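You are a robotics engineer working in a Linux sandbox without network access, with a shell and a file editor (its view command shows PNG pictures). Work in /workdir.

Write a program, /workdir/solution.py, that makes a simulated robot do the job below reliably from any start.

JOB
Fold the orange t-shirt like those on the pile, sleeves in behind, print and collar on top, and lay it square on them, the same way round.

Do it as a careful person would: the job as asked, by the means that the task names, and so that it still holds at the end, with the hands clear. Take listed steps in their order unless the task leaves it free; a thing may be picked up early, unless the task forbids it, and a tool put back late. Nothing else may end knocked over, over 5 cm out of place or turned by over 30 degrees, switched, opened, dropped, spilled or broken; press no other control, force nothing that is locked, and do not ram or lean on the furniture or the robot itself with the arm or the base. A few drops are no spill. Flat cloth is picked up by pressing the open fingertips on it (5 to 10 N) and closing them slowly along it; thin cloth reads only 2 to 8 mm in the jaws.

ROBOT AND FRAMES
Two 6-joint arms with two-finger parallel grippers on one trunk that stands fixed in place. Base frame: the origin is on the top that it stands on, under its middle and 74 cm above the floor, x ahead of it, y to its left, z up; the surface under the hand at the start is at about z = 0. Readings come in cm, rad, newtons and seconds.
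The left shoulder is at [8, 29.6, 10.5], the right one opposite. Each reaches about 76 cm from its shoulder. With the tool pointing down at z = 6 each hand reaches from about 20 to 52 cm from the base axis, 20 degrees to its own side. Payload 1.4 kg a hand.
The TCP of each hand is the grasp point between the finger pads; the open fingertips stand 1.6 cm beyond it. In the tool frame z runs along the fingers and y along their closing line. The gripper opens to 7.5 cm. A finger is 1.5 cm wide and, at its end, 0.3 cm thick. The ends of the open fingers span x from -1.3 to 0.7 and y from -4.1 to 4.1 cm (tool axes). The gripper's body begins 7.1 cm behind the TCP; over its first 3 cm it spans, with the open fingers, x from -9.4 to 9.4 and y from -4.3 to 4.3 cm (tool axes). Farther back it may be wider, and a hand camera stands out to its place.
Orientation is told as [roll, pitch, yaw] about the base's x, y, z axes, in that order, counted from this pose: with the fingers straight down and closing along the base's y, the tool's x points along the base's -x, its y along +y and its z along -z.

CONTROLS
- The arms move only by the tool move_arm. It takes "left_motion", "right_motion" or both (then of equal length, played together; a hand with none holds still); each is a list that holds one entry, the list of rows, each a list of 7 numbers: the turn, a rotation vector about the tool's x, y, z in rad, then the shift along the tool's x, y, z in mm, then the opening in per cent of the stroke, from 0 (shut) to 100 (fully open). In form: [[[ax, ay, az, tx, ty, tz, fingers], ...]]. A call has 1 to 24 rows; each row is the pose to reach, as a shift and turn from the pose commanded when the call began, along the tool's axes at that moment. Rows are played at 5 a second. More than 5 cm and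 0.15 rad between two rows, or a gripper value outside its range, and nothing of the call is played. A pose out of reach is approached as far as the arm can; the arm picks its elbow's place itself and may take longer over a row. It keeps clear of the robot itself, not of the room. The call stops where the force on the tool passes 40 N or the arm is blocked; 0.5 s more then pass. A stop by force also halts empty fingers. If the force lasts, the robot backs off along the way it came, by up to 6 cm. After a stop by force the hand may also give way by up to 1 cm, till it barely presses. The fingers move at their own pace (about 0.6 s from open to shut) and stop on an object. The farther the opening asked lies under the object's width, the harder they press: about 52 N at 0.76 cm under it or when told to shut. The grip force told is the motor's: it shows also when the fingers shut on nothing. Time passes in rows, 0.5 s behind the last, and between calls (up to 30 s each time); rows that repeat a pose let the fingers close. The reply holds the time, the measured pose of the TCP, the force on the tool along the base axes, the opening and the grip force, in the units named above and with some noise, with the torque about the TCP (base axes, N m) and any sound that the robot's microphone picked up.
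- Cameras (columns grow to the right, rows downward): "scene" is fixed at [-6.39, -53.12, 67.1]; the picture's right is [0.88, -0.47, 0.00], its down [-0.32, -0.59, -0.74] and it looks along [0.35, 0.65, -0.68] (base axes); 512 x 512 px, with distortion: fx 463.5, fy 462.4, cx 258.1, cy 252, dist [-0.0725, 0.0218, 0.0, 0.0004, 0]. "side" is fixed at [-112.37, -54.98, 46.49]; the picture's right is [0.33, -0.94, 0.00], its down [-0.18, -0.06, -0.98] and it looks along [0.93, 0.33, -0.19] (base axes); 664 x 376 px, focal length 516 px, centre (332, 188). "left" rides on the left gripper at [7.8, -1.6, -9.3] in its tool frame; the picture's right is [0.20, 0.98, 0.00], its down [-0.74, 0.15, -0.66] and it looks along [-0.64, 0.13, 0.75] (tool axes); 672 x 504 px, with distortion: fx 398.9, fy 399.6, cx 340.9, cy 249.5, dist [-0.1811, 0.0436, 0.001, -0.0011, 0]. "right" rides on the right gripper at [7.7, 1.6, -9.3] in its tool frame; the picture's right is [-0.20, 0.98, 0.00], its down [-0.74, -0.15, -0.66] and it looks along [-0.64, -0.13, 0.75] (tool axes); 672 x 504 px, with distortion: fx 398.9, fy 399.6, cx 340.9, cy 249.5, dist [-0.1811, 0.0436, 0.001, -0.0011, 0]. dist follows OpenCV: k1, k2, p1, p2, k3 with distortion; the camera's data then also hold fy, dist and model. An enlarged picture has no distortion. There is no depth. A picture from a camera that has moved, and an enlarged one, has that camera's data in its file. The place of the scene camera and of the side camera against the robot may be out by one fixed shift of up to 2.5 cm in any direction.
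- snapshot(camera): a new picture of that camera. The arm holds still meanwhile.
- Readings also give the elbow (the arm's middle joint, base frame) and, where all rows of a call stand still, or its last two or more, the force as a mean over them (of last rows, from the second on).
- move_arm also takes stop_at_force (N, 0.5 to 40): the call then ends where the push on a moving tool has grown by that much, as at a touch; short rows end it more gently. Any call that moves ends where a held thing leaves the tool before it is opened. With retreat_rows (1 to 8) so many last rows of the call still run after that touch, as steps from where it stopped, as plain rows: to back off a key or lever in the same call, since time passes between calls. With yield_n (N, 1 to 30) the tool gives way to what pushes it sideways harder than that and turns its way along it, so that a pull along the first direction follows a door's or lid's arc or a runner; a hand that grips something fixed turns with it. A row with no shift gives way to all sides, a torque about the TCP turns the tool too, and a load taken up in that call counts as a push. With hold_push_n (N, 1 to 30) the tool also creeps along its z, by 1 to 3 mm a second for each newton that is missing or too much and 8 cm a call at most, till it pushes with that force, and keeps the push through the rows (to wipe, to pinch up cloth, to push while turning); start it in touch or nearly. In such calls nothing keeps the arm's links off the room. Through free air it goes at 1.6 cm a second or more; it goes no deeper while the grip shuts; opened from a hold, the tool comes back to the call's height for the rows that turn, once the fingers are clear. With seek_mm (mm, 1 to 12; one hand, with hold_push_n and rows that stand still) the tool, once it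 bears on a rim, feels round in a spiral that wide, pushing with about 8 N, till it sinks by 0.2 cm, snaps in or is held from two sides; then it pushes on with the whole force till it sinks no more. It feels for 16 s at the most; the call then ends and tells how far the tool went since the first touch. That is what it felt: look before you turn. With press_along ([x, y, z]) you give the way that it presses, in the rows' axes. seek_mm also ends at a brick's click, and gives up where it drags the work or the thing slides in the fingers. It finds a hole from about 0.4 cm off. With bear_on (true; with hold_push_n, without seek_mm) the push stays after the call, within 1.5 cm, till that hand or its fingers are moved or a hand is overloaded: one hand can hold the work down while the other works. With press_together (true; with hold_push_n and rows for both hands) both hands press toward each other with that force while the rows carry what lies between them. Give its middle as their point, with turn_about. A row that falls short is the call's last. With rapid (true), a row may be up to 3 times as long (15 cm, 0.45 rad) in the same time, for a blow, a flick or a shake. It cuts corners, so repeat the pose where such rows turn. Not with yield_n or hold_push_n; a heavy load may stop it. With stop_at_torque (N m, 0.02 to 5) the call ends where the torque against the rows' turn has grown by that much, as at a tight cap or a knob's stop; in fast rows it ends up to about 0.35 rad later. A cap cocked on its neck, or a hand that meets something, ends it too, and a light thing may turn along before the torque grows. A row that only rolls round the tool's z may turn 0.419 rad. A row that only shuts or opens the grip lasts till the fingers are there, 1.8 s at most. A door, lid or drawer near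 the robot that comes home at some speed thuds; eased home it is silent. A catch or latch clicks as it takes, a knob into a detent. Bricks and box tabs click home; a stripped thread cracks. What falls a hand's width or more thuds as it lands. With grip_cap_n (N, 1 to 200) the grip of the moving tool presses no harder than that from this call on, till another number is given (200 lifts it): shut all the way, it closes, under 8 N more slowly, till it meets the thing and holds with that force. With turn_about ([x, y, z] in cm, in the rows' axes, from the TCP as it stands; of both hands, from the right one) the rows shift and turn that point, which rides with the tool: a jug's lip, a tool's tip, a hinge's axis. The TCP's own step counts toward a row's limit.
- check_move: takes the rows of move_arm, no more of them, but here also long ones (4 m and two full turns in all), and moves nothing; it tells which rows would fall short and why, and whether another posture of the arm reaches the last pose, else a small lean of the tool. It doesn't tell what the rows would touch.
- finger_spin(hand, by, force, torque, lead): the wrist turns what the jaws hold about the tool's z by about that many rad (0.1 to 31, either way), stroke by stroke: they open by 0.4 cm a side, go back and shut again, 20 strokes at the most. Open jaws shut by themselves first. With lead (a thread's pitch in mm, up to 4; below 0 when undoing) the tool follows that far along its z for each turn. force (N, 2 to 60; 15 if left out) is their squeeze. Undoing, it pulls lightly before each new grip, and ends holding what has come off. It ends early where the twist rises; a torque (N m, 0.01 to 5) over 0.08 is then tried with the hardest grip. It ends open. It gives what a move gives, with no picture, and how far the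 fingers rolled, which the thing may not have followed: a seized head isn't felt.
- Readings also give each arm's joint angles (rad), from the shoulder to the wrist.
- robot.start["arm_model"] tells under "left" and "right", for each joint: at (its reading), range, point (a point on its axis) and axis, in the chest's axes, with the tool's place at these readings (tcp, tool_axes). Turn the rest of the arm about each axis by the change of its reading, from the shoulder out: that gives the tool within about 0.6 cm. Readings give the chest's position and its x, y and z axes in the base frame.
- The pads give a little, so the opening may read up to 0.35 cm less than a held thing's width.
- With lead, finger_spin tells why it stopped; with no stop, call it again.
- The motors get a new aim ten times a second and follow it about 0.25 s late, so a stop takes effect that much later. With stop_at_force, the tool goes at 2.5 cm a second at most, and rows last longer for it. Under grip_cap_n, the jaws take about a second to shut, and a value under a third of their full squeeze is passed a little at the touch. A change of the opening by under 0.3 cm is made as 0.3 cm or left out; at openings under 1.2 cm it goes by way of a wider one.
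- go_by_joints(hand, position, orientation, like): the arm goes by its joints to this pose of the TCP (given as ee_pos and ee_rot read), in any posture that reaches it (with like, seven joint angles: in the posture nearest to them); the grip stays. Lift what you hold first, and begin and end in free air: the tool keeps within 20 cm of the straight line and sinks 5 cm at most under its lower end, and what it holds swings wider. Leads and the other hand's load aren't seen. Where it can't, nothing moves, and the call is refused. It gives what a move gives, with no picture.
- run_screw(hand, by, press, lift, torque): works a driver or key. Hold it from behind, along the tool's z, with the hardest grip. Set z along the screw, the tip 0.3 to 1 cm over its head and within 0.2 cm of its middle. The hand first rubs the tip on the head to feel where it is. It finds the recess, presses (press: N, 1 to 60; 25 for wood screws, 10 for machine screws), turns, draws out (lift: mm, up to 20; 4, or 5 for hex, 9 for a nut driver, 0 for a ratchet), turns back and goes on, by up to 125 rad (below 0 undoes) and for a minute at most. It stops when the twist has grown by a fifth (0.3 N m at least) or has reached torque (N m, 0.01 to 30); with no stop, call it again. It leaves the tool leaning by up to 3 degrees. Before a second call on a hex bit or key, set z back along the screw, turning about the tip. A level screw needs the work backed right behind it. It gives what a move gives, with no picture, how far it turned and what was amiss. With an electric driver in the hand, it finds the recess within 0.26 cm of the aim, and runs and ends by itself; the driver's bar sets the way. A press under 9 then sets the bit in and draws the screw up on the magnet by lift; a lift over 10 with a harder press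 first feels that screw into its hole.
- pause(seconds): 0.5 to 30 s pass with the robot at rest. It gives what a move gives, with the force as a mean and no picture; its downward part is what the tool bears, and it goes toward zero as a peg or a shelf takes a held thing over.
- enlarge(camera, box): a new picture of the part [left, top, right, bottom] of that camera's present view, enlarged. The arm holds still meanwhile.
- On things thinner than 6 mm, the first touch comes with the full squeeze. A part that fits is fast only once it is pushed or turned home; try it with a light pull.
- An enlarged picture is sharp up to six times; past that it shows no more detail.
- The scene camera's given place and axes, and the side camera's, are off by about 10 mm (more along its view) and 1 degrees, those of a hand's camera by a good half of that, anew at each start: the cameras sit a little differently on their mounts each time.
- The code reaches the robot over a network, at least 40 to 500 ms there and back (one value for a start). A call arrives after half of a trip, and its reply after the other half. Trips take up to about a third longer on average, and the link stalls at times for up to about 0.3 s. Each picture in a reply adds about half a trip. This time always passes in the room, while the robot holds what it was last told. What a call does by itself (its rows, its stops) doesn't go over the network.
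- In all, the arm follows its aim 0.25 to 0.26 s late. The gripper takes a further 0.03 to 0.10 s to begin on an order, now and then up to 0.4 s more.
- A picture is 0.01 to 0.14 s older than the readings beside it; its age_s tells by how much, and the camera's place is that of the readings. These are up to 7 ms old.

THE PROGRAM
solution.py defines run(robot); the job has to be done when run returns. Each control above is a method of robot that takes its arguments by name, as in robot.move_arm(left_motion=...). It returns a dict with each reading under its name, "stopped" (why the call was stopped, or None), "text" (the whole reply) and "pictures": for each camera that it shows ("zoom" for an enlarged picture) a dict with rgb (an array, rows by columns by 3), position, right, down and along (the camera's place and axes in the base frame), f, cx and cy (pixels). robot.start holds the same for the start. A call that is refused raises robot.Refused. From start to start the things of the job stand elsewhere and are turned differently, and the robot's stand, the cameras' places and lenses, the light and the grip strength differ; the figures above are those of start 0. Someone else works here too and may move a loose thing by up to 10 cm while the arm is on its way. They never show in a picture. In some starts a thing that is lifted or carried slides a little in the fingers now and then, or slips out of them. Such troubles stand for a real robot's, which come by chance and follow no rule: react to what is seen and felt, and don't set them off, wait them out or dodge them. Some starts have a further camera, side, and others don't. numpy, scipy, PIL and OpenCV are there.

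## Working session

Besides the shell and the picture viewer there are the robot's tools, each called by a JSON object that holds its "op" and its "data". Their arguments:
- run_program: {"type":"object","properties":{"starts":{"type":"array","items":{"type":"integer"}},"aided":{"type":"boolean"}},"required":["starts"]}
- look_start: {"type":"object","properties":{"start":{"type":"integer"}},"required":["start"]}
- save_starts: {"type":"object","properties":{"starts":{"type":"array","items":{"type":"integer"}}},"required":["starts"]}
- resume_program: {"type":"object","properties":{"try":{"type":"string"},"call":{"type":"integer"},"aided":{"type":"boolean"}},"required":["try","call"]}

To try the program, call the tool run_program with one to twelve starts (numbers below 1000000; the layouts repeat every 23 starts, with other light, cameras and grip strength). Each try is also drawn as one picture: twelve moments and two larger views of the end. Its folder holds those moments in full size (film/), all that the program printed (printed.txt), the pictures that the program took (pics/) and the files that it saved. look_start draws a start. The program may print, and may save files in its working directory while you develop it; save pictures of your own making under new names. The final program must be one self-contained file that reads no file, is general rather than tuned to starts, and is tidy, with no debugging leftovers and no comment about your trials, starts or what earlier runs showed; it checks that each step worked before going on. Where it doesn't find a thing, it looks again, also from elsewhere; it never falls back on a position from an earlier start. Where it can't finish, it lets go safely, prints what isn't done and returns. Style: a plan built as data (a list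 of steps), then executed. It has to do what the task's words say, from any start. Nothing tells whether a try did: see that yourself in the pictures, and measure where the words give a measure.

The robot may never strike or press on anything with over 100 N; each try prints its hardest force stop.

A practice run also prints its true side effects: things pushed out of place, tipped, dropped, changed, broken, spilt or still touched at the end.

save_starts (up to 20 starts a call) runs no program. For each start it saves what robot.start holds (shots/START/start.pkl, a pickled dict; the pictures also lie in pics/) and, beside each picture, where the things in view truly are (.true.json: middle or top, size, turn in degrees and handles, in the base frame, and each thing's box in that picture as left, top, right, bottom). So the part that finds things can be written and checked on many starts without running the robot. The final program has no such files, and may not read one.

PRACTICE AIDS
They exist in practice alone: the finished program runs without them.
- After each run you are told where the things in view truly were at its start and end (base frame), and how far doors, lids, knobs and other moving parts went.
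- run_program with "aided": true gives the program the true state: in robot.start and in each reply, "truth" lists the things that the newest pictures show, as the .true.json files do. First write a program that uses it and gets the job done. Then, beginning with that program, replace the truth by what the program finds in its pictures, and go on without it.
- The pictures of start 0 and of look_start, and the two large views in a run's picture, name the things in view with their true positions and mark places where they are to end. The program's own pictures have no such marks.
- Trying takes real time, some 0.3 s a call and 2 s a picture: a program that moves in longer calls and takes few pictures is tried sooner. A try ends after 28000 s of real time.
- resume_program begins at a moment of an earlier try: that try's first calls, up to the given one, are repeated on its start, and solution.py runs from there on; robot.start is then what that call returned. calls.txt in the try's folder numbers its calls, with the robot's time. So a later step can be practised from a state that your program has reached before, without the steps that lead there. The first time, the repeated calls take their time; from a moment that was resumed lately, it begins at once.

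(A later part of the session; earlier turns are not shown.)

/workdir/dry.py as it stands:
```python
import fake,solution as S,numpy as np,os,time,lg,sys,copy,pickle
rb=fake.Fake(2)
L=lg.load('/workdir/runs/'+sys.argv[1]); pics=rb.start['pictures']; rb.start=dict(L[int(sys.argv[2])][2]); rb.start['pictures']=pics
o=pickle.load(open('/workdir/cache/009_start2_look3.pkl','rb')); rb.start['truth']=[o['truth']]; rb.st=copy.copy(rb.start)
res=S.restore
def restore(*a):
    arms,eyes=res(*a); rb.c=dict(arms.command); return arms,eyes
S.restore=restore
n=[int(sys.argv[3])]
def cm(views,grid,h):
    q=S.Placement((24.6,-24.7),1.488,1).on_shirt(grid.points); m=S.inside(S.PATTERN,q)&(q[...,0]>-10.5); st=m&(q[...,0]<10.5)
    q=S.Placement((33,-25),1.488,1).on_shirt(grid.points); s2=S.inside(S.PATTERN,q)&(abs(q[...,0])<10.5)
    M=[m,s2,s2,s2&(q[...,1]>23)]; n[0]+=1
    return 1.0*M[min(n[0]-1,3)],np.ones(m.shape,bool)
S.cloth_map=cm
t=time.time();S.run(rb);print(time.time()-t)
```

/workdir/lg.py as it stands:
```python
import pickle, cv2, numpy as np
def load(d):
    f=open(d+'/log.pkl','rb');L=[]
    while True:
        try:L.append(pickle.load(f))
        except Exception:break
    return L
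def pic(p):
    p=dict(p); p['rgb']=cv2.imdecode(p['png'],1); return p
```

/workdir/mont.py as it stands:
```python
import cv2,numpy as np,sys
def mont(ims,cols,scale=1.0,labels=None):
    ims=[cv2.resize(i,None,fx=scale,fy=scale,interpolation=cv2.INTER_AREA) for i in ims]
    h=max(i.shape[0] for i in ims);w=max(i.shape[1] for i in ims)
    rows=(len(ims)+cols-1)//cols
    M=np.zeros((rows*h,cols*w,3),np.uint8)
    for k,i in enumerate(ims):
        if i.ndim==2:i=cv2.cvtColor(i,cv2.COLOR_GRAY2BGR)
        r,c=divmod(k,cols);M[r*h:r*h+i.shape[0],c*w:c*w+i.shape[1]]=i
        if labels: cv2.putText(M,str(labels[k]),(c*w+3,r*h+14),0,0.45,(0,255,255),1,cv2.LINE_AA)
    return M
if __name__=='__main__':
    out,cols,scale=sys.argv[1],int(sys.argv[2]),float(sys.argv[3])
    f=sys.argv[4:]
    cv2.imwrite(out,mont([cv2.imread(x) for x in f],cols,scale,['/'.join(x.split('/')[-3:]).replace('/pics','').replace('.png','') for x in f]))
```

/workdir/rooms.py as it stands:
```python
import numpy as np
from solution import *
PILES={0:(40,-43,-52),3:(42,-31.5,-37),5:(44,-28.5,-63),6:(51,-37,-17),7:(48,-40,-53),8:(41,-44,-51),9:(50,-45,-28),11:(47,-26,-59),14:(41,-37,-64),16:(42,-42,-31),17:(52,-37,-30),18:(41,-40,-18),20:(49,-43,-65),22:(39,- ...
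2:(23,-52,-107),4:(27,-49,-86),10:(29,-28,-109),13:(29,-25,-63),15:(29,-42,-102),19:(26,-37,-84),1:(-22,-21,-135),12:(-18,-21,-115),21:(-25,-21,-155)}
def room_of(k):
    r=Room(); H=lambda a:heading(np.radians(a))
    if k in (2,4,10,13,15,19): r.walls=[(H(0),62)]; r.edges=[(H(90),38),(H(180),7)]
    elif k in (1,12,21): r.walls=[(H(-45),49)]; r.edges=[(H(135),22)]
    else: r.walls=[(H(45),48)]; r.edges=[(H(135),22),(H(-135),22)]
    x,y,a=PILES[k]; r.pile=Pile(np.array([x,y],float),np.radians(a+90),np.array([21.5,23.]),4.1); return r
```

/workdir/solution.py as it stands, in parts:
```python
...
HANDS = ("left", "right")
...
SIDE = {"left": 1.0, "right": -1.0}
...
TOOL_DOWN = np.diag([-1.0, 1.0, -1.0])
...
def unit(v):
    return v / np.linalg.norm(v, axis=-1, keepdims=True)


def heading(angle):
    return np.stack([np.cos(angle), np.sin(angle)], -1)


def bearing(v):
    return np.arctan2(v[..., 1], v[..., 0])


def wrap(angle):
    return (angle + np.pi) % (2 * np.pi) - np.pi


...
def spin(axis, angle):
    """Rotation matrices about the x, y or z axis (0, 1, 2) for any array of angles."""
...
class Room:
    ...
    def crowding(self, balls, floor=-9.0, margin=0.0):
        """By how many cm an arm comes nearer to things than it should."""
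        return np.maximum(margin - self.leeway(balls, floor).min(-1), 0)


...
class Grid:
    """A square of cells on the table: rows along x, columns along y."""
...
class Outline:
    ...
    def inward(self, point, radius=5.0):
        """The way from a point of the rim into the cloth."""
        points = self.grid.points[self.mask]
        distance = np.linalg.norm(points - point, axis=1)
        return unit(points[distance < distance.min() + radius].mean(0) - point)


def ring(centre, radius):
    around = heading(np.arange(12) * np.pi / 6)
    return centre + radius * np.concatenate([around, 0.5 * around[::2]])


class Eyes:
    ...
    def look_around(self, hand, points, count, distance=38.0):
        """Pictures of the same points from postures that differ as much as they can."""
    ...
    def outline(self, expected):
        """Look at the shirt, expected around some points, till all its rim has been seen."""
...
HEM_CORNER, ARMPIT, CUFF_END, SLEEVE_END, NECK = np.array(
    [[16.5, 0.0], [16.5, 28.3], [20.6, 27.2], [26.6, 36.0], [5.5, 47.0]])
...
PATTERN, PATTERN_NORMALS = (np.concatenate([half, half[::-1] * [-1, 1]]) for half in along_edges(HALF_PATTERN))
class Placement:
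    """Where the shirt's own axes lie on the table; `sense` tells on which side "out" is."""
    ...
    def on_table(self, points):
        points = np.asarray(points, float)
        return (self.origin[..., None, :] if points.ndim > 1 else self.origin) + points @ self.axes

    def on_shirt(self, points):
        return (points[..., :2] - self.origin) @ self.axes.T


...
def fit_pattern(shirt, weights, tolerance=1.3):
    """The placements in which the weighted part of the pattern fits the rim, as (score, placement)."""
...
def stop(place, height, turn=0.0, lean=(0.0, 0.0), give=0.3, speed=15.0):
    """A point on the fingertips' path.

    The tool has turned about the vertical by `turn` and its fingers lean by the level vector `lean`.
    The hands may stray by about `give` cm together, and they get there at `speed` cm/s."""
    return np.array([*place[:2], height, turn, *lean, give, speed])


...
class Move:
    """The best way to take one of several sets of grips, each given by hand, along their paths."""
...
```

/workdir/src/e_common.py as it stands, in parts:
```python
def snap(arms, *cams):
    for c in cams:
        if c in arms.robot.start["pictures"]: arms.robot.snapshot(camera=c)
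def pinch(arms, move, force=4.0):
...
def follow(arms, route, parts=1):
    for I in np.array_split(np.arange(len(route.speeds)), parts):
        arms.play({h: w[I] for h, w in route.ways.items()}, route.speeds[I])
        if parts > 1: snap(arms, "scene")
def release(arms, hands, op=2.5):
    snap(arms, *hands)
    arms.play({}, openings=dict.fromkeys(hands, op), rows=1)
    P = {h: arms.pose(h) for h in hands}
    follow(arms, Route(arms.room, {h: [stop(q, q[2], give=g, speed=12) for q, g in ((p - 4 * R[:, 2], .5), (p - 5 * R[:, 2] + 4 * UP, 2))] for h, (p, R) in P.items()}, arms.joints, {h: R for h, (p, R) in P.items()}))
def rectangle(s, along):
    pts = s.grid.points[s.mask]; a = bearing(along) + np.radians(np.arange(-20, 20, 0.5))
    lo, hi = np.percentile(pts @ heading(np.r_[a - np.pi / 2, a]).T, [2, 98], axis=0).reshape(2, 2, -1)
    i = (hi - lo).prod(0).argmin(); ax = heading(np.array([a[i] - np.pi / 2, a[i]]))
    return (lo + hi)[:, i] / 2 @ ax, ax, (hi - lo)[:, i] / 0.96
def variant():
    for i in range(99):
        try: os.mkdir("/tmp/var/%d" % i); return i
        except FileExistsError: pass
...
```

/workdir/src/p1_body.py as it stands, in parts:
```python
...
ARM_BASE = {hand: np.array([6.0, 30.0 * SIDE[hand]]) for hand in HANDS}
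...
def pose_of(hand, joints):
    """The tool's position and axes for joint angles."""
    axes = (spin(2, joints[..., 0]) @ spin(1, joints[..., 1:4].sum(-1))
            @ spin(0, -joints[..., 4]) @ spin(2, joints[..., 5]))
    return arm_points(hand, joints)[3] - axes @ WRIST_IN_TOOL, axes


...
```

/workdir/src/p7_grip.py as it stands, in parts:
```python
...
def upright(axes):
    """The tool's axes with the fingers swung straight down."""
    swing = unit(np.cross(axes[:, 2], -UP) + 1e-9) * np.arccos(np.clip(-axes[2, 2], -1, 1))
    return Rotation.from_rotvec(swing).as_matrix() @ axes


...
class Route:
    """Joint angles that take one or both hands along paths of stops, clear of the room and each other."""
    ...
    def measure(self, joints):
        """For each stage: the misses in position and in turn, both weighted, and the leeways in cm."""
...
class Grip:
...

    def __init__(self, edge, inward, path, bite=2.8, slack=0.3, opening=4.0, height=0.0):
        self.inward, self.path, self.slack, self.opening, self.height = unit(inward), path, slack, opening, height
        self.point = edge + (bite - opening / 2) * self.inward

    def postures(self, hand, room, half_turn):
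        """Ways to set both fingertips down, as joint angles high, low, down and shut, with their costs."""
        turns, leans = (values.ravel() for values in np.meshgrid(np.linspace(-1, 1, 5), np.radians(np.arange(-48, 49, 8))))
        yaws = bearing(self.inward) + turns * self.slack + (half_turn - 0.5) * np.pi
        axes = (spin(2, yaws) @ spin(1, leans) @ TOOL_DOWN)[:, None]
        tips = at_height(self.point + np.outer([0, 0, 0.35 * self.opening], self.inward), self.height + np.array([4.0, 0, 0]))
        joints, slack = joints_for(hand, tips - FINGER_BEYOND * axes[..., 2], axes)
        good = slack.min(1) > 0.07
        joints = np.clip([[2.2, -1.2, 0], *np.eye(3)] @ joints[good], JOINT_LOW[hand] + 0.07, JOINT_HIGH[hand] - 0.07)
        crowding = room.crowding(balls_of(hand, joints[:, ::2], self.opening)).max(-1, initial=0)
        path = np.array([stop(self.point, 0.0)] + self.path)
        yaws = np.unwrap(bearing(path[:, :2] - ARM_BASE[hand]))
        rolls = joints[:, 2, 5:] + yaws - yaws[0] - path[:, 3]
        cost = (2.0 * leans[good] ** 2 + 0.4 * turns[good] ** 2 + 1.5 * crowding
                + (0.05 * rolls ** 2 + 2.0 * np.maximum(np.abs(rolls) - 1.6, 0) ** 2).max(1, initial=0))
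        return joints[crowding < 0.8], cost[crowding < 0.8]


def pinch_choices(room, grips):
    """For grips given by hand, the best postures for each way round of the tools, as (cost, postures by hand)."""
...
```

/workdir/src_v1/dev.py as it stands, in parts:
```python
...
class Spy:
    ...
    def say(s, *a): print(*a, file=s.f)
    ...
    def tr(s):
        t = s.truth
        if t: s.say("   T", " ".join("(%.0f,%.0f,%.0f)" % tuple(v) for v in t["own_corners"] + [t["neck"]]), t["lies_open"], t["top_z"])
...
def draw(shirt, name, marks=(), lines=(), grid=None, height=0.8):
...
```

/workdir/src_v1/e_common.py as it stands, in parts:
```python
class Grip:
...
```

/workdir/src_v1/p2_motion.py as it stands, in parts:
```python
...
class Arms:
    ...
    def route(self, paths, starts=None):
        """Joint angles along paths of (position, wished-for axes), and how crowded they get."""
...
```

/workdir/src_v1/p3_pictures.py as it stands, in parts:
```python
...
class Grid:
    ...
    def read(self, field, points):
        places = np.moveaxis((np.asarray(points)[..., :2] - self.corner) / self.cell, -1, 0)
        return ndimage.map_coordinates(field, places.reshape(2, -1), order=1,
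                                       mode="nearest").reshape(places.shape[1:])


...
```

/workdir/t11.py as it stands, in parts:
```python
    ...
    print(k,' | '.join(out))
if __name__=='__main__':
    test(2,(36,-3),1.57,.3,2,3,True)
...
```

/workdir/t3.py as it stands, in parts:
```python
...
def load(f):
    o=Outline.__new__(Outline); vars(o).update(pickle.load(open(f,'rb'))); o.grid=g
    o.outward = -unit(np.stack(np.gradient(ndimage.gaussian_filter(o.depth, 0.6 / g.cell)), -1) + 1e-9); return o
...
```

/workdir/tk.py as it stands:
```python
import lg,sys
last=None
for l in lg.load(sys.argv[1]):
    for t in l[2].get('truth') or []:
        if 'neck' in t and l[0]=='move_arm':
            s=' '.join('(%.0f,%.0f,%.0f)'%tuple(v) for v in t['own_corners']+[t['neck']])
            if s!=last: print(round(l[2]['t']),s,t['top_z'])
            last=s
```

View /workdir/v/m.png

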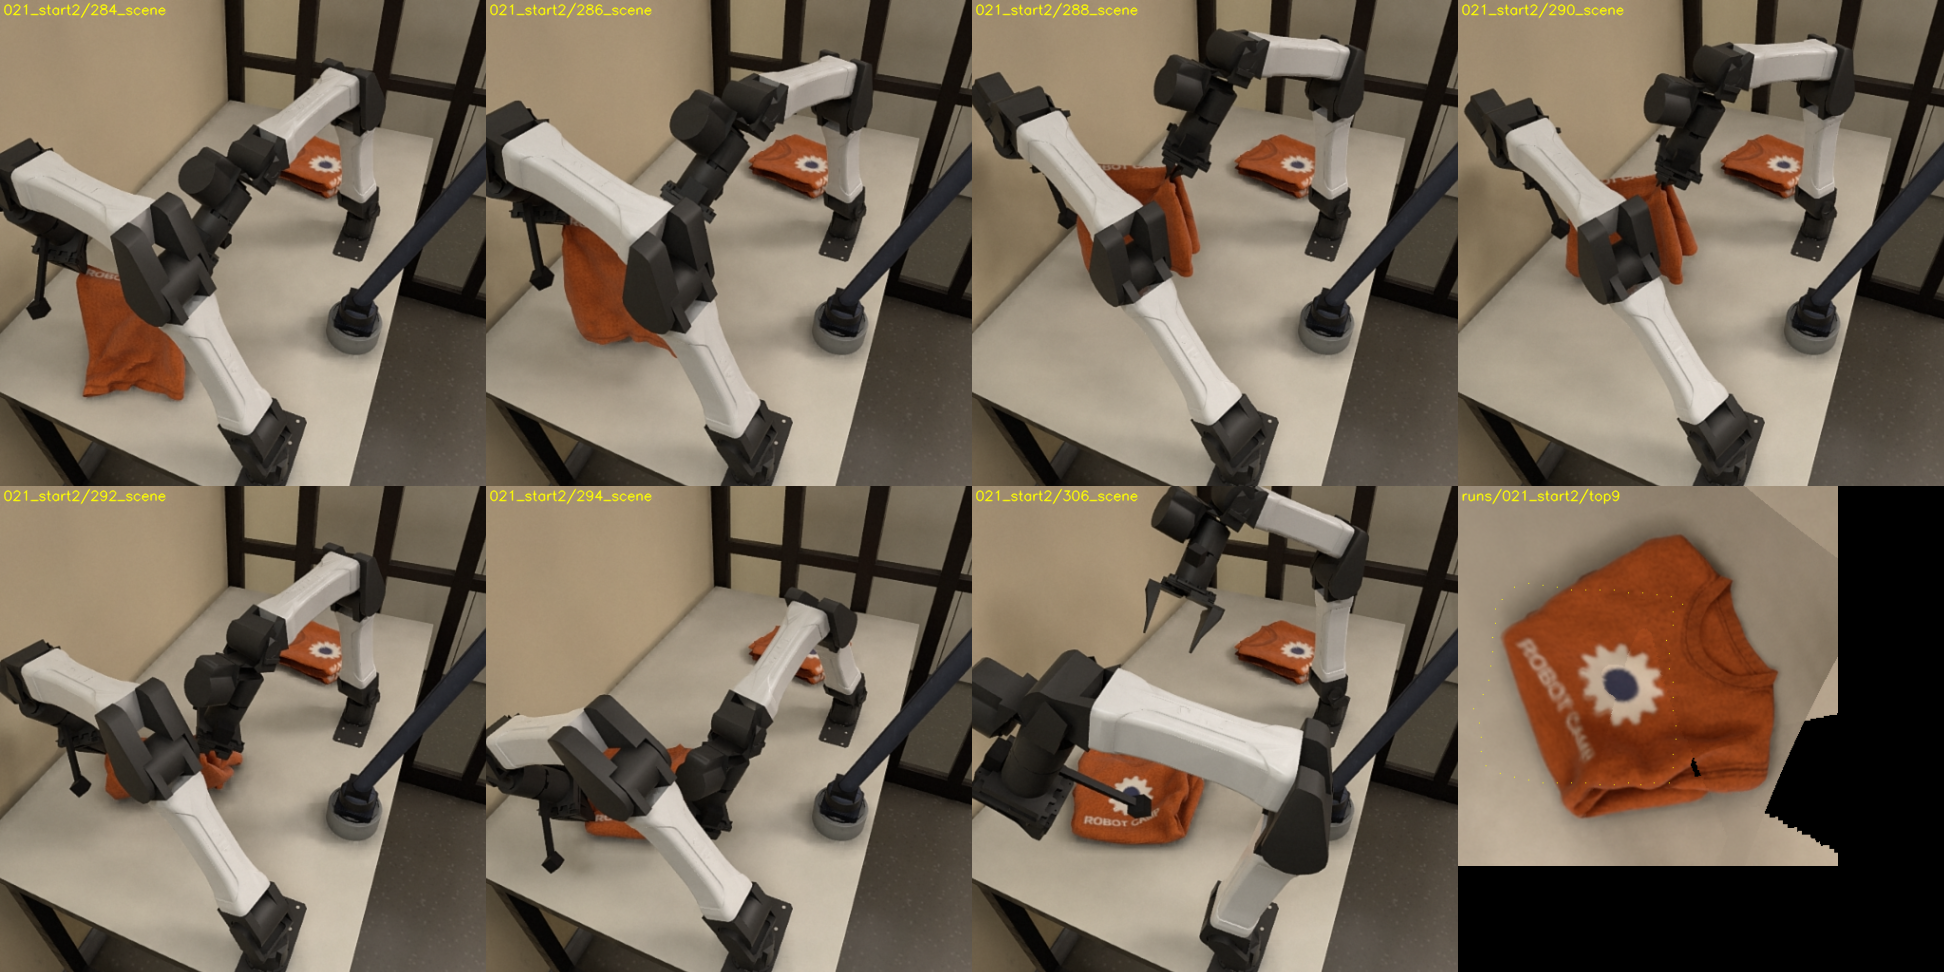

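```bash
cd /workdir; cat > src/e12.py <<'EOF'
BASE = "013_start2"
def go(r, arms, eyes):
    V = variant(); r.say("variant", V, time.ctime()); pile = arms.room.pile
    r.tag = "look0"; s = eyes.outline(ring(np.array([36., 12.]), 17.)); r.tag = "work"; r.tr()
    c, ax, size = rectangle(s, heading(-1.57)); r.say("rect", c, np.degrees(bearing(ax[1])), size)
    def rim(p): return s.rim[np.linalg.norm(s.rim - p, axis=1).argmin()]
    b0 = bearing(ax[1]); cb = -1.2; cd = heading(cb); turn = wrap(cb - b0); top = 0
    C = np.array([36., 2]); fold = C - 11 * cd; m = c + (size[1] / 2) * ax[1]; a = ax[1]; L = 16.5
    S = [(m - .85 * L * a, .5 * L, 0, 1, 12, .2), (m - .45 * L * a, .85 * L, 0, 2, 12, 0), (m, L + 2, 0, 4, 12, 0), (m + 6 * a, L + 8, 0.2 * turn, 6, 12, 0), (fold - 8 * cd, L + 8, turn, 3, 16, 0), (fold - 1 * cd, L + 3, turn, 1.5, 16, 0), (fold + 3 * cd, L - 1 + top, turn, .5, 8, 0), (fold + .55 * L * cd, .72 * L + top, turn, .5, 10, .3), (fold + .85 * L * cd, .42 * L + top, turn, .4, 10, .7), (fold + L * cd, 2.0 + top, turn, .3, 8, 1.0)]
    G = {}
    for h in HANDS:
        e = rim(c + np.array([-SIDE[h] * size[0] / 2, size[1] / 2 - L]) @ ax); half = size[0] / 2 - 2
        G[h] = Grip(e, SIDE[h] * ax[0] + 0.25 * a, [stop(q + half * n, z, t, -0.4 * n - l * (cd if t else -a), g, v) for q, z, t, g, v, l in S for n in [heading(b0 + t + SIDE[h] * np.pi / 2)]], 3.8, 0.25, 5.2)
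    move = Move(arms.room, [G]); r.say(move.cost, *[move.route.ways[h][[0, -1]].round(1) for h in HANDS])
    pinch(arms, move); follow(arms, move.route, 6); r.tr(); release(arms, HANDS)
    r.tag = "after"; s.views = eyes.look_around("right", ring(C, 15.0), 2, 40.0); r.tr(); snap(arms, "scene")
    draw(s, "top9.png", grid=Grid(C, 20, 0.1), height=1.5)
EOF
cat src/p[1-9]*.py src/dev.py src/e_common.py src/e12.py > solution.py; cd /tmp/dry; rm -rf /tmp/var/*; for i in 0; do rm -f log.pkl; START=2 python3 /workdir/dry.py 013_start2 63 3; grep -v "^#" dev.txt | tail -5 | cut -c1-150; done; rm -rf /tmp/var/*
```

```text
2.764603853225708
2.101395102774438 [[-0.3  0.4  1.6  0.9 -0.5  0.9]
 [-0.6  0.9  0.9  1.1 -0.3  0.4]] [[ 1.1  0.4  1.6  0.5 -0.1 -0.2]
 [ 0.8  0.2  1.9  0.8  0.1 -0.8]]
   T (29,-21,1) (53,-1,0) (44,32,1) (38,10,1) (35,26,0) 0.47 3.7
   T (29,-21,1) (53,-1,0) (44,32,1) (38,10,1) (35,26,0) 0.47 3.7
```

{"op": "resume_program", "data": {"try": "013_start2", "call": 226, "aided": true}}

```text
start 2: the program ran to its end; ended at 326 s after 4 calls; force stops 0; side effects: none; picture: runs/022_start2/film.png
truly, at the start (base frame, cm): orange t-shirt middle [19.9, -1.0, 2.6], its own corners (two of the hem, then the upper outer ends) [[15.3, 0.6, 0.2], [20.7, -2.3, 2.7], [10.2, 7.0, 0.2], [17.8, -9.5, 0.1]], the middle of its top edge [27.0, 9.5, 0.3], 20% lying open; folded orange t-shirt middle [23.3, -51.9, 3.1], turned -107.0 degrees; folded orange t-shirt middle [23.2, -51.6, 1.0], turned -109.0 degrees
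truly, at the end (base frame, cm): orange t-shirt middle [36.7, 13.9, 1.4], its own corners (two of the hem, then the upper outer ends) [[38.8, 19.5, 4.3], [34.9, 21.9, 3.3], [41.7, 15.7, 0.7], [35.0, 14.9, 1.9]], the middle of its top edge [39.6, 23.6, 0.2], 23% lying open
failed
```

```bash
cd /workdir && R=runs/022_start2; python3 tk.py $R; grep -v "snap" $R/dev.txt | grep -E "rect|#1[0-5] " | cut -c1-150 ; python3 mont.py v/m.png 4 0.95 $(ls $R/pics/*scene.png) $R/top9.png
```

```text
324 (39,20,4) (35,22,3) (42,16,1) (35,15,2) (40,24,0) 5.1
rect [34.90643012 15.035373  ] -92.95437383553926 [20.42887629 19.93535714]ls: cannot access 'runs/022_start2/pics/*scene.png': No such file or directory
[ WARN:0@0.009] global loadsave.cpp:275 findDecoder imread_('runs/022_start2/top9.png'): can't open/read file: check file path/integrity
Traceback (most recent call last):
  File "/workdir/mont.py", line 15, in <module>
    cv2.imwrite(out,mont([cv2.imread(x) for x in f],cols,scale,['/'.join(x.split('/')[-3:]).replace('/pics','').replace('.png','') for x in f]))
                    ~~~~^^^^^^^^^^^^^^^^^^^^^^^^^^^^^^^^^^^^^^^^^^^^^^^^^^^^^^^^^^^^^^^^^^^^^^^^^^^^^^^^^^^^^^^^^^^^^^^^^^^^^^^^^^^^^^^^^^^^^^^
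  File "/workdir/mont.py", line 3, in mont
    ims=[cv2.resize(i,None,fx=scale,fy=scale,interpolation=cv2.INTER_AREA) for i in ims]
         ~~~~~~~~~~^^^^^^^^^^^^^^^^^^^^^^^^^^^^^^^^^^^^^^^^^^^^^^^^^^^^^^^
cv2.error: OpenCV(4.12.0) /io/opencv/modules/imgproc/src/resize.cpp:4208: error: (-215:Assertion failed) !ssize.empty() in function 'resize'
```

View /workdir/v/m.png

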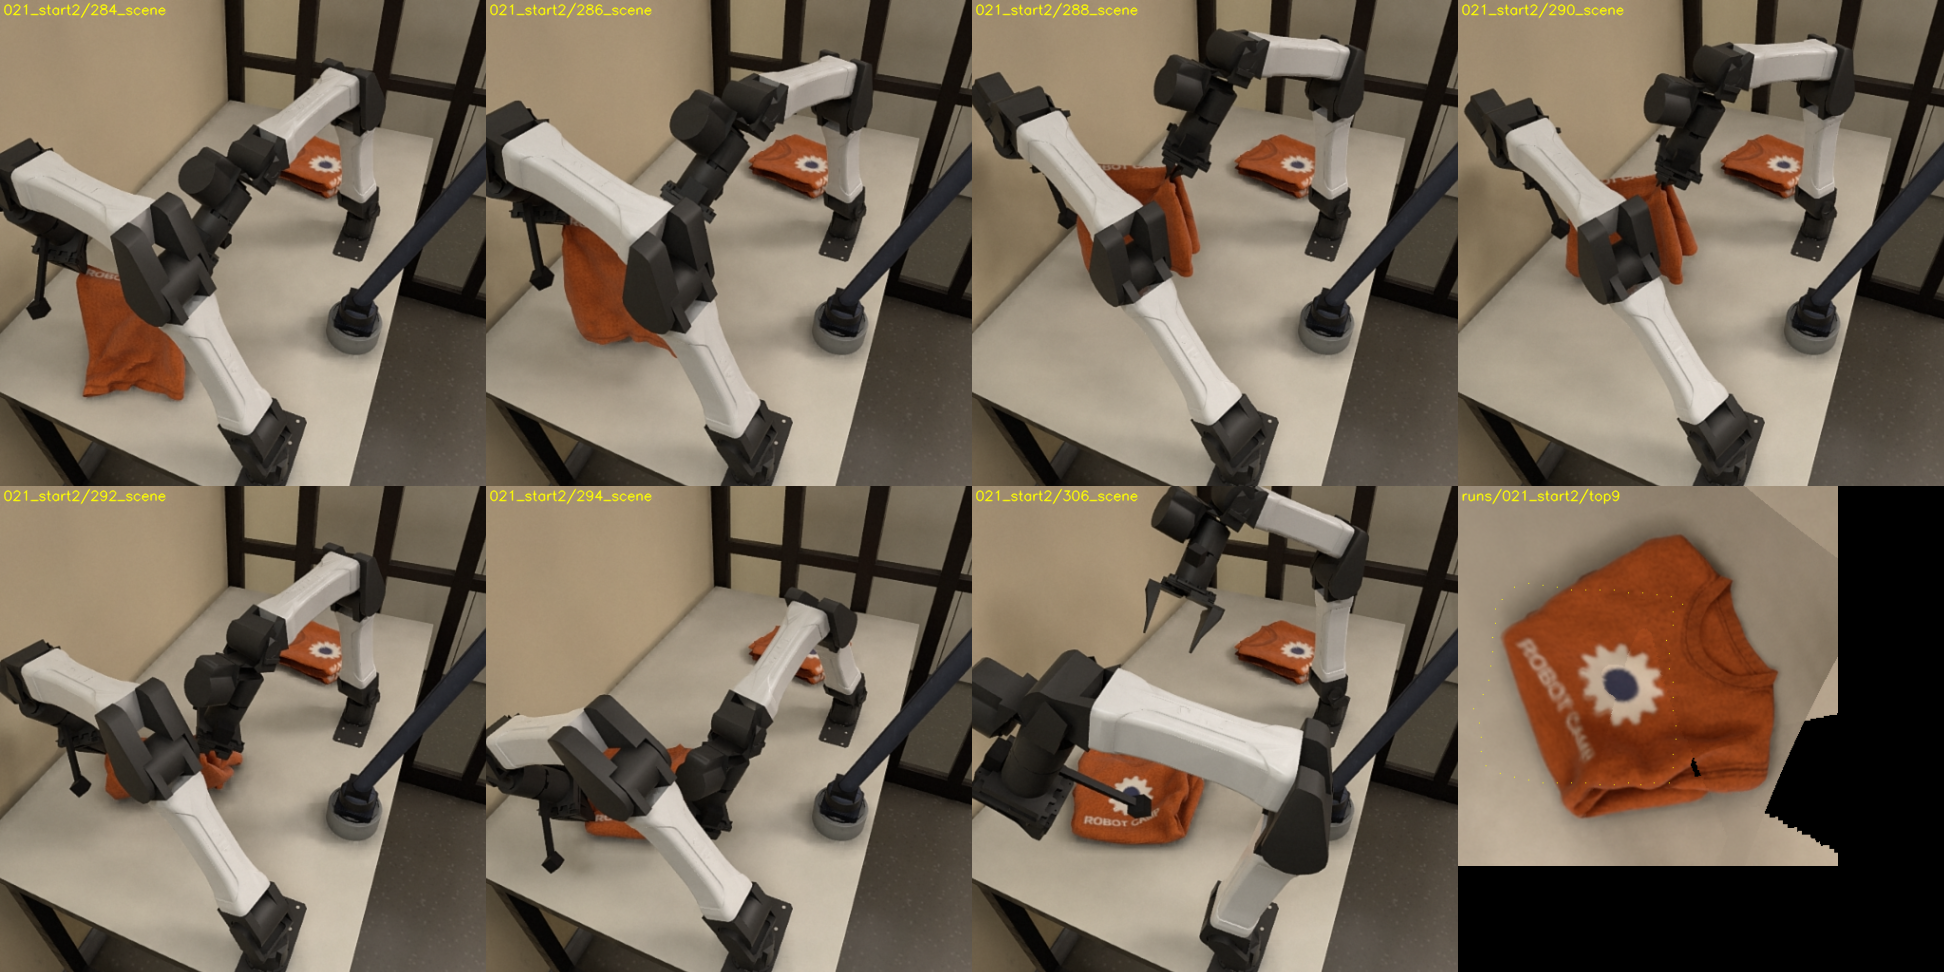

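```bash
cd /workdir && tail -5 runs/022_start2/dev.txt; cat > t12.py <<'EOF'
from rooms import *
import re
np.set_printoptions(precision=1,suppress=True,linewidth=200)
def explain(room,G,verbose=False):
    print({h:[len(g.postures(h,room,k)[1]) for k in (0,1)] for h,g in G.items()})
    for c,P in sorted(pinch_choices(room,G),key=lambda x:x[0]):
        r=Route(room,{h:g.path for h,g in G.items()},{h:w[3] for h,w in P.items()},{h:upright(pose_of(h,w[3])[1]) for h,w in P.items()})
        J=np.stack([r.ways[h] for h in G],1); po,tu,le=r.measure(J)
        print('%s c%.1f+%.1f le%.1f@%s po%.1f@%s dq%.1f'%('OK' if r.possible else '--',c,r.cost,le.min(),[int(v) for v in np.unravel_index(le.argmin(),le.shape)],abs(po).max(),[int(v) for v in np.unravel_index(abs(po).argmax(),po.shape)],abs(np.diff(J,axis=0)).max()))
        if verbose: print(np.c_[J.reshape(len(J),-1),le.min(1),abs(po).max(1),np.linalg.norm(tu,axis=1)]); verbose=False
if __name__=='__main__':
    src=open('src/e12.py').read(); import textwrap
    c=np.array([34.9,15.03]); ax=heading(np.radians([-183,-93.])); size=np.array([20.4,19.9]); rim=lambda p:p
    exec(textwrap.dedent(src[src.index('    b0 ='):src.index('    move =')])); explain(room_of(2),G)
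EOF
python3 t12.py
```

```text
    move = Move(arms.room, [G]); r.say(move.cost, *[move.route.ways[h][[0, -1]].round(1) for h in HANDS])
  File "solution.py", line 1146, in __init__
    raise Failure("the arms do not reach or have no room for the move")
<run_path>.Failure: the arms do not reach or have no room for the move

{'left': [27, 36], 'right': [0, 5]}
OK c3.8+0.5 le0.9@[19, 62] po0.7@[7, 1] dq0.3
```

```bash
cd /workdir && sed -i 's/np.arange(-48, 49, 8)/np.arange(-48, 49, 4)/' src/p7_grip.py && sed -i 's/3.8, 0.25, 5.2/3.8, 0.5, 5.2/' src/e12.py && python3 - <<'EOF'
s=open('src/p7_grip.py').read()
s=s.replace("        return joints[crowding < 0.8], cost[crowding < 0.8]","        best = [index for index in np.argsort(cost) if crowding[index] < 0.8][:60]\n        return joints[best], cost[best]")
open('src/p7_grip.py','w').write(s)
EOF
cat src/p[1-9]*.py src/dev.py src/e_common.py src/e12.py > solution.py; python3 t12.py; python3 - <<'EOF'
import pickle; print(pickle.load(open('/workdir/runs/022_start2/cal.pkl','rb'))[2:5])
EOF
```

```text
{'left': [47, 60], 'right': [0, 14]}
-- c2.4+3.1 le-2.7@[7, 178] po4.2@[7, 3] dq1.1
-- c3.5+8.1 le-4.2@[19, 172] po16.4@[19, 7] dq1.4
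([(array([0.99939083, 0.0348995 ]), np.float64(61.0))], [(array([-0.01745241,  0.9998477 ]), np.float64(36.5)), (array([-1.0000000e+00,  1.2246468e-16]), np.float64(9.0)), (array([ 0.01745241, -0.9998477 ]), np.float64(84.0))], {'centre': array([ 23.25399047, -52.17243349]), 'collar': np.float64(-0.3054326190990082), 'size': array([20.52263356, 22.33984115]), 'top': 4.0, 'axes': array([[-0.3007058 , -0.95371695],
       [ 0.95371695, -0.3007058 ]])})
```

{"op": "resume_program", "data": {"try": "013_start2", "call": 226, "aided": true}}

```text
start 2: the program ran to its end; ended at 364 s after 32 calls; force stops 0; side effects: camp tee is still touched; picture: runs/023_start2/film.png
truly, at the start (base frame, cm): orange t-shirt middle [19.9, -1.0, 2.6], its own corners (two of the hem, then the upper outer ends) [[15.3, 0.6, 0.2], [20.7, -2.3, 2.7], [10.2, 7.0, 0.2], [17.8, -9.5, 0.1]], the middle of its top edge [27.0, 9.5, 0.3], 20% lying open; folded orange t-shirt middle [23.3, -51.9, 3.1], turned -107.0 degrees; folded orange t-shirt middle [23.2, -51.6, 1.0], turned -109.0 degrees
truly, at the end (base frame, cm): orange t-shirt middle [40.5, 2.2, 1.5], its own corners (two of the hem, then the upper outer ends) [[43.4, -4.5, 3.0], [36.9, -3.3, 4.5], [46.9, 3.0, 1.1], [39.8, 7.4, 3.2]], the middle of its top edge [51.7, 4.7, 0.2], 22% lying open
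failed
```

```bash
cd /workdir && R=runs/023_start2; rm v/m.png; python3 tk.py $R; grep -v "snap" $R/dev.txt | grep -E "rect|#1[0-5] " | cut -c1-150 ; python3 mont.py v/m.png 4 0.95 $(ls $R/pics/*scene.png) $R/top9.png 2>&1 | tail -1
```

```text
324 (39,20,4) (35,22,3) (42,16,1) (35,15,2) (40,24,0) 5.1
333 (39,20,4) (35,23,3) (42,16,1) (35,15,2) (40,24,0) 4.9
334 (40,20,4) (35,24,2) (42,16,1) (35,15,2) (40,24,0) 4.1
337 (40,19,3) (35,23,3) (42,16,1) (35,15,2) (40,24,0) 4.1
339 (40,19,4) (35,22,3) (42,15,1) (35,15,2) (40,23,0) 4.6
342 (40,9,14) (34,14,12) (44,10,6) (38,12,4) (46,18,8) 15.3
344 (38,0,24) (31,2,23) (41,1,16) (34,3,10) (45,8,16) 26.0
347 (36,12,24) (29,13,23) (38,14,16) (32,16,10) (41,22,18) 25.9
349 (37,12,19) (30,12,17) (39,14,11) (33,15,5) (41,22,12) 20.5
352 (40,2,11) (34,3,10) (44,7,5) (36,11,3) (46,14,8) 13.1
358 (43,-4,4) (36,-3,4) (46,3,2) (39,8,3) (50,6,3) 5.9
359 (43,-5,3) (36,-4,4) (47,3,1) (40,7,3) (51,5,3) 5.3
362 (43,-4,3) (37,-3,4) (47,3,1) (40,7,3) (52,5,0) 5.3
rect [34.90239638 15.0308419 ] -92.95437383553926 [20.42124751 19.92602785]
#11 work move real=57 t=337.3 L7(43.6,20.4,0.7) e(1.8,-1.0,2.6) F(4.8,3.6,12.0) w0.55 R7(28.8,22.9,1.6) e(1.4,3.9,4.8) F(-6.9,-8.4,4.6) w0.81 
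#12 work move real=69 t=339.0 L2(43.4,20.0,2.0) e(0.8,-0.5,0.1) F(-3.2,1.1,-2.4) w0.33 R2(28.7,22.0,2.9) e(0.5,0.8,0.9) F(-4.7,-7.6,-2.5) w0.81 
#15 work move real=93 t=341.9 L7(43.6,12.0,13.1) e(0.7,-0.1,-0.9) F(-4.2,1.2,-3.1) w0.33 R7(27.5,13.6,13.8) e(0.9,1.0,-0.2) F(4.9,7.2,3.0) w0.81 
```

View /workdir/v/m.png

```text
The path /workdir/v/m.png does not exist. Please provide a valid path.
```

```bash
cd /workdir
python3 - <<'EOF'
s=open('src/p7_grip.py').read()
s=s.replace("opening=4.0, height=0.0):\n        self.inward, self.path, self.slack, self.opening, self.height = unit(inward), path, slack, opening, height\n","opening=4.0, height=0.0, tilt=0.0):\n        self.inward, self.path, self.slack, self.opening = unit(inward), path, slack, opening\n        self.height, self.tilt = height, tilt\n")
s=s.replace("axes = (spin(2, yaws) @ spin(1, leans) @ TOOL_DOWN)","axes = (spin(2, yaws) @ spin(0, (1 - 2 * half_turn) * self.tilt) @ spin(1, leans) @ TOOL_DOWN)")
open('src/p7_grip.py','w').write(s)
EOF
cat > src/e13.py <<'EOF'
BASE = "012_start2"
def do(arms, options, parts=1):
    move = Move(arms.room, options); arms.robot.say("   move", round(move.cost, 1)); pinch(arms, move); follow(arms, move.route, parts); release(arms, move.grips)
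def either(G): return [dict(zip(hs, G)) for hs in (HANDS, HANDS[::-1])]
def fold_path(m, goal, land, lean=0.9, side=np.zeros(2)):
    d = np.linalg.norm(goal - m); out = (m - goal) / d; top = (d + land) / 2
    return [stop(m - 0.85 * top * out, 0.85 * top, 0, side + 0.1 * out, 0.7, 16), stop(m - 1.15 * top * out, 0.85 * top, 0, side + 0.4 * lean * out, 0.5, 12), stop(goal, land, 0, side + lean * out, 0.3, 12)]
def go(r, arms, eyes):
    n = [0]; V = variant(); r.say("variant", V, time.ctime())
    def look(pts):
        r.tag = "look%d" % n[0]; s = eyes.outline(pts); r.tr(); r.tag = "work"
        t = r.truth; K = np.array(t["own_corners"] + [t["neck"]])[:, :2]; r.say("   area", s.area)
        draw(s, "top%d.png" % n[0], zip("1234n", K), grid=Grid(s.centre, 28, 0.125)); n[0] += 1
        return s
    def rim(p): return s.rim[np.linalg.norm(s.rim - p, axis=1).argmin()]
    def tip(p, d): return s.rim[((s.rim - p) @ unit(d) - 0.3 * np.linalg.norm(s.rim - p, axis=1)).argmax()]
    box = lambda w, t0, t1: np.array([[x, t] for x in (-w, 0, w) for t in np.linspace(t0, t1, 5)])
    pl = Placement((24.6, -24.7), 1.488, 1)
    s = look(pl.on_table(np.maximum(PATTERN[::9], [-12, -9])))
    sc, pl = fit_pattern(s, 1.0 * (PATTERN[:, 0] > -9))[0]; out, along = pl.axes
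    a, b = tip(pl.on_table(HEM_CORNER), out - along), tip(pl.on_table(SLEEVE_END), out + 0.3 * along); line = unit(b - a); G = []
    for p, l in ((a, line), (b, -line)):
        d = unit(s.inward(p) + 0.5 * l); m = p + 2.8 * d; q = pl.on_shirt(m)
        G.append(Grip(p, d, fold_path(m, pl.on_table([2 * 10.8 - q[0] + 1.7, q[1]]), 1.2)))
    do(arms, either(G))
    s = look(pl.on_table(box(12, -2, 49)))
    c, ax, size = rectangle(s, along); r.say("rect", c, np.degrees(bearing(ax[1])), size); sh = np.array([32, 0]) - c
    do(arms, either([Grip(e, -ax[0], [stop(e - 2.8 * ax[0] + k * sh, z, speed=10) for k, z in ((0.3, 2), (1, 1.5), (1, 0.8))]) for t in (-13, 13) for e in [rim(c + [size[0] / 2, t] @ ax)]]))
    s = look(c + sh + box(12, -25, 25) @ ax)
    c, ax, size = rectangle(s, along); r.say("rect", c, np.degrees(bearing(ax[1])), size); G = []; SH = []
    for k in (-1, 1):
        e, f = (tip(c + size / 2 * [k, j] @ ax, np.array([k, 0.8 * j]) @ ax) for j in (-1, 1)); SH.append(f)
        e = rim(e + np.array([k * 0.5, 0.8]) @ ax); d = unit(np.array([-k, 0.3]) @ ax); m = e + 2.8 * d
        G.append(Grip(e, d, fold_path(m, m + ((f - m) @ ax[1] - 2.2) * ax[1], 1.8, 0.9, -0.3 * k * ax[0])))
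    r.say("shoulders", SH); do(arms, either(G))
    s = look(c + box(12, -3, 25) @ ax)
    c, ax, size = rectangle(s, -along); r.say("rect", c, np.degrees(bearing(ax[1])), size)
    b0 = bearing(ax[1]); cb = -1.2; cd = heading(cb); turn = wrap(cb - b0); top = 0
    C = np.array([36., 0]); fold = C - 11 * cd; m = c + (size[1] / 2) * ax[1]; a = ax[1]; L = (m - np.mean(SH, 0)) @ a - 2.3
    S = [(m - .85 * L * a, .3 * L, 0, 1, 12, .2), (m - .45 * L * a, .7 * L, 0, 2, 12, 0), (m, L + 2, 0, 4, 12, 0), (m + 6 * a, L + 8, 0.2 * turn, 6, 12, 0), (fold - 8 * cd, L + 8, turn, 3, 16, 0), (fold - 1 * cd, L + 3, turn, 1.5, 16, 0), (fold + 3 * cd, L - 1 + top, turn, .5, 8, 0), (fold + .55 * L * cd, .65 * L + top, turn, .5, 10, .3), (fold + .85 * L * cd, .35 * L + top, turn, .4, 10, .7), (fold + L * cd, 2.0 + top, turn, .3, 8, 1.0)]
    G = {}
    for h, f in zip(("right", "left"), SH):
        e = rim(f + 1.3 * a - SIDE[h] * ax[0]); half = size[0] / 2 - 3.2
        G[h] = Grip(e, SIDE[h] * ax[0] + 0.3 * a, [stop(q + half * n, z, t, -0.4 * n - l * (cd if t else a), g, v) for q, z, t, g, v, l in S for n in [heading(b0 + t + SIDE[h] * np.pi / 2)]], 3.6, 0.3, 5.0, 0.3, 0.12)
    do(arms, [G], 5)
    s = look(ring(C, 16.))
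EOF
cat src/p[1-9]*.py src/dev.py src/e_common.py src/e13.py > solution.py; python3 - <<'EOF'
s=open('/workdir/dry.py').read()
s=s.replace("S.Placement((33,-25),1.488,1)","S.Placement((30,-23),1.488,1)").replace("M=[m,s2,s2,","M=[m,st,s2,")
open('/workdir/dry.py','w').write(s)
EOF
cd /tmp/dry; rm -rf /tmp/var/*; rm -f log.pkl; START=2 python3 /workdir/dry.py 012_start2 32 0; grep -v -E "^#| T " dev.txt | tail -18 | cut -c1-150; rm -rf /tmp/var/*
```

```text
failed
4.330650329589844
rect [26.50709884 -1.63626371] 85.85901837594685 [20.96527626 46.28448267]
   move 0.2
   area 971.625
rect [31.90555598  0.07202386] 86.35901837594685 [20.96872622 46.28966982]
shoulders [array([23.5, 22.5]), array([43.75, 21.  ])]
Traceback (most recent call last):
  File "/workdir/solution.py", line 1259, in run
    try: go(r, *restore(r, BASE, 0))
         ~~^^^^^^^^^^^^^^^^^^^^^^^^^
  File "/workdir/solution.py", line 1299, in go
    r.say("shoulders", SH); do(arms, either(G))
                            ~~^^^^^^^^^^^^^^^^^
  File "/workdir/solution.py", line 1267, in do
    move = Move(arms.room, options); arms.robot.say("   move", round(move.cost, 1)); pinch(arms, move); follow(arms, move.route, parts); release(arms,
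  File "/workdir/solution.py", line 1148, in __init__
    raise Failure("the arms do not reach or have no room for the move")
solution.Failure: the arms do not reach or have no room for the move
```

```bash
cd /workdir && cat > t13.py <<'EOF'
from t12 import *
import sys
room=room_of(int(sys.argv[1])); room.pile=None
def pair(m,b,op=4.5):
    best=9.9;w=' '
    for sg in (1,-1):
        G={h:Grip(m+10.5*n,-n+0.3*heading(b),[stop(m+8*n,9)],3.2,0.3,op,0,0.1) for h in HANDS for n in [heading(b+sg*SIDE[h]*np.pi/2)]}
        for c,P in pinch_choices(room,G):
            if c<best: best,w=c,'+-'[sg<0]
    return '%s%.1f'%(w,best) if best<9.9 else '  . '
for b in (90,135,180,45):
    print('cloth toward',b,' y=',*['%4d'%y for y in range(24,-29,-6)])
    for x in range(52,10,-6): print(' '*14,'x=%2d'%x,*[pair(np.array([x,y],float),np.radians(b)) for y in range(24,-29,-6)])
EOF
time python3 t13.py 2
```

```text
cloth toward 90  y=   24   18   12    6    0   -6  -12  -18  -24
               x=52   .    .    .    .    .    .    .    .    . 
               x=46   .    .    .    .    .    .    .    .    . 
               x=40   .    .    .  +1.5 +1.1 +1.4 +1.8 +2.0 +2.9
               x=34   .  -1.8 +0.9 +0.7 -0.8 -0.9 +1.5 +1.8 +2.6
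               x=28   .  -1.4 +0.8 +0.6 +0.7 -0.7 -0.8 +1.6   . 
               x=22   .  -1.2 +0.8 +0.3 +0.5 -0.5 -0.5 -2.1   . 
               x=16   .  -2.3 -0.8   .    .  -1.7   .    .    . 
cloth toward 135  y=   24   18   12    6    0   -6  -12  -18  -24
               x=52   .    .    .    .    .    .    .    .    . 
               x=46   .  -1.2 -1.3 -1.3 -1.3 -1.2 -1.2   .    . 
               x=40 -2.2 -0.3 -0.2 -0.2 -0.2 -0.3 -0.5 -0.7   . 
               x=34 -0.5 -0.3 -0.2 -0.2 -0.2 -0.1 -0.2 -0.4 -0.7
               x=28 -0.6 -0.3 -0.1 -0.1 -0.1 -0.1 -0.1 -0.3 -1.3
               x=22 -0.8 -0.3 -0.1 -0.3 -0.1 -0.1 -0.5   .    . 
               x=16 -0.8 -0.3 -0.4 -1.0 -0.4 -0.1   .    .    . 
cloth toward 180  y=   24   18   12    6    0   -6  -12  -18  -24
               x=52   .  -1.5 -0.8 -0.7 -0.7 -0.7 -0.8 -1.5   . 
               x=46 -1.2 -0.4 -0.2 -0.1 -0.1 -0.1 -0.2 -0.4 -1.2
               x=40 -0.5 -0.2 -0.1 -0.1 -0.1 -0.1 -0.1 -0.2 -0.5
               x=34 -0.3 -0.1 -0.1 -0.1 -0.1 -0.1 -0.1 -0.1 -0.3
               x=28 -0.1 -0.1 -0.1 -0.1 -0.1 -0.1 -0.1 -0.1 -0.1
               x=22 -0.3 -0.6 -0.3 -0.1 -0.2 -0.1 -0.3 -0.6 -0.3
               x=16   .    .    .  -0.3 -0.3 -0.3   .    .    . 
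cloth toward 45  y=   24   18   12    6    0   -6  -12  -18  -24
               x=52   .    .    .    .    .    .    .    .    . 
               x=46   .    .  +0.7 +0.7 +0.7 +0.8 +0.8 +1.0 +2.2
               x=40   .  +0.7 +0.4 +0.3 +0.1 +0.1 +0.3 +0.3 +0.6
               x=34 +0.7 +0.4 +0.2 +0.1 +0.1 +0.1 +0.1 +0.3 +0.5
               x=28 +0.6 +0.2 +0.1 +0.1 +0.0 +0.0 +0.1 +0.2 +0.5
               x=22   .    .  +0.1 +0.0 +0.0 +0.0 +0.0 +0.2 +0.7
               x=16   .    .    .  +0.4 +0.5 +1.1 +1.3 +0.5 +1.2
real	0m14.301s
user	0m13.287s
sys	0m1.186s
```

```bash
cd /workdir && cat > t14.py <<'EOF'
from t12 import *
room=room_of(2); room.pile=None; room.walls=[]
print('single pinch cost by reach (cols) and closing angle to the radial (rows)')
R=[10,12,14,16,18,22,40,44,46,48,50,52,54,56,58,60]; print('   ',*['%4d'%r for r in R])
for a in (0,20,40,60,75,90):
    row=[]
    for r in R:
        p=ARM_BASE['right']+r*heading(0.); d=-heading(np.radians(a)); c=[c for c,_ in pinch_choices(room,{'right':Grip(p-0.8*d,d,[stop(p,9)],slack=.3)})]
        row.append('%4.1f'%min(c) if c else '   .')
    print('%3d'%a,*row)
print('low reach while holding')
for z in (2,12,28,45,52):
    row=[]
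    for r in (4,6,8,10,12,14,18,22,56,60,64,68,72,76):
        p=ARM_BASE['right']+30*heading(0.)
        try: row.append('%d:%.1f'%(r,Move(room,[{'right':Grip(p,heading(.8),[stop(ARM_BASE['right']+r*heading(0.),z)])}],1).cost))
        except Failure: row.append('%d:-'%r)
    print(z,*row)
room.walls=[(heading(0.),42)]
for a in (0,30,60,90): print('wall',a,[min([round(float(c),1) for c,_ in pinch_choices(room,{'right':Grip(np.array([42-w,-20]),-heading(np.radians(a)),[stop([30,-20],9)])})],default='-') for w in (1,2,3,4,5,6,7,8,10)])
EOF
python3 t14.py
```

```text
single pinch cost by reach (cols) and closing angle to the radial (rows)
      10   12   14   16   18   22   40   44   46   48   50   52   54   56   58   60
  0    .    .  0.5  0.1  0.1  0.1  0.1  0.1  0.1  0.1  0.6  0.9    .    .    .    .
 20    .  1.3  0.1  0.0  0.1  0.1  0.1  0.1  0.1  0.2  0.3  0.4  0.7  1.9    .    .
 40    .  1.2  0.1  0.0  0.0  0.0  0.0  0.0  0.0  0.1  0.2  0.4  0.6  0.7  1.5    .
 60    .  2.1  0.6  0.2  0.0  0.0  0.0  0.0  0.0  0.1  0.2  0.3  0.4  0.6  0.7  1.5
 75    .    .  1.4  0.3  0.2  0.0  0.0  0.0  0.0  0.1  0.2  0.2  0.4  0.5  0.6  1.1
 90    .    .    .  0.7  0.2  0.0  0.0  0.0  0.0  0.1  0.2  0.2  0.4  0.5  0.6  1.1
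low reach while holding
2 4:- 6:- 8:0.3 10:0.1 12:0.1 14:0.1 18:0.0 22:0.0 56:0.1 60:0.1 64:0.1 68:0.2 72:0.3 76:0.4
12 4:- 6:- 8:- 10:0.3 12:0.0 14:0.0 18:0.0 22:0.0 56:0.1 60:0.1 64:0.2 68:0.2 72:0.3 76:0.3
28 4:- 6:- 8:- 10:- 12:- 14:- 18:0.1 22:0.1 56:0.2 60:0.2 64:0.3 68:0.3 72:0.4 76:0.4
45 4:- 6:- 8:- 10:- 12:- 14:- 18:- 22:0.3 56:0.3 60:0.4 64:0.4 68:0.5 72:0.7 76:-
52 4:- 6:- 8:- 10:- 12:- 14:- 18:- 22:0.4 56:0.4 60:0.5 64:0.5 68:0.7 72:- 76:-
wall 0 ['-', '-', '-', '-', '-', 1.9, 0.9, 0.7, 0.2]
wall 30 ['-', '-', '-', '-', 1.8, 0.8, 0.4, 0.3, 0.1]
wall 60 ['-', '-', '-', '-', '-', 1.7, 0.9, 0.7, 0.3]
wall 90 ['-', '-', '-', '-', '-', 1.1, 0.6, 0.5, 0.3]
```

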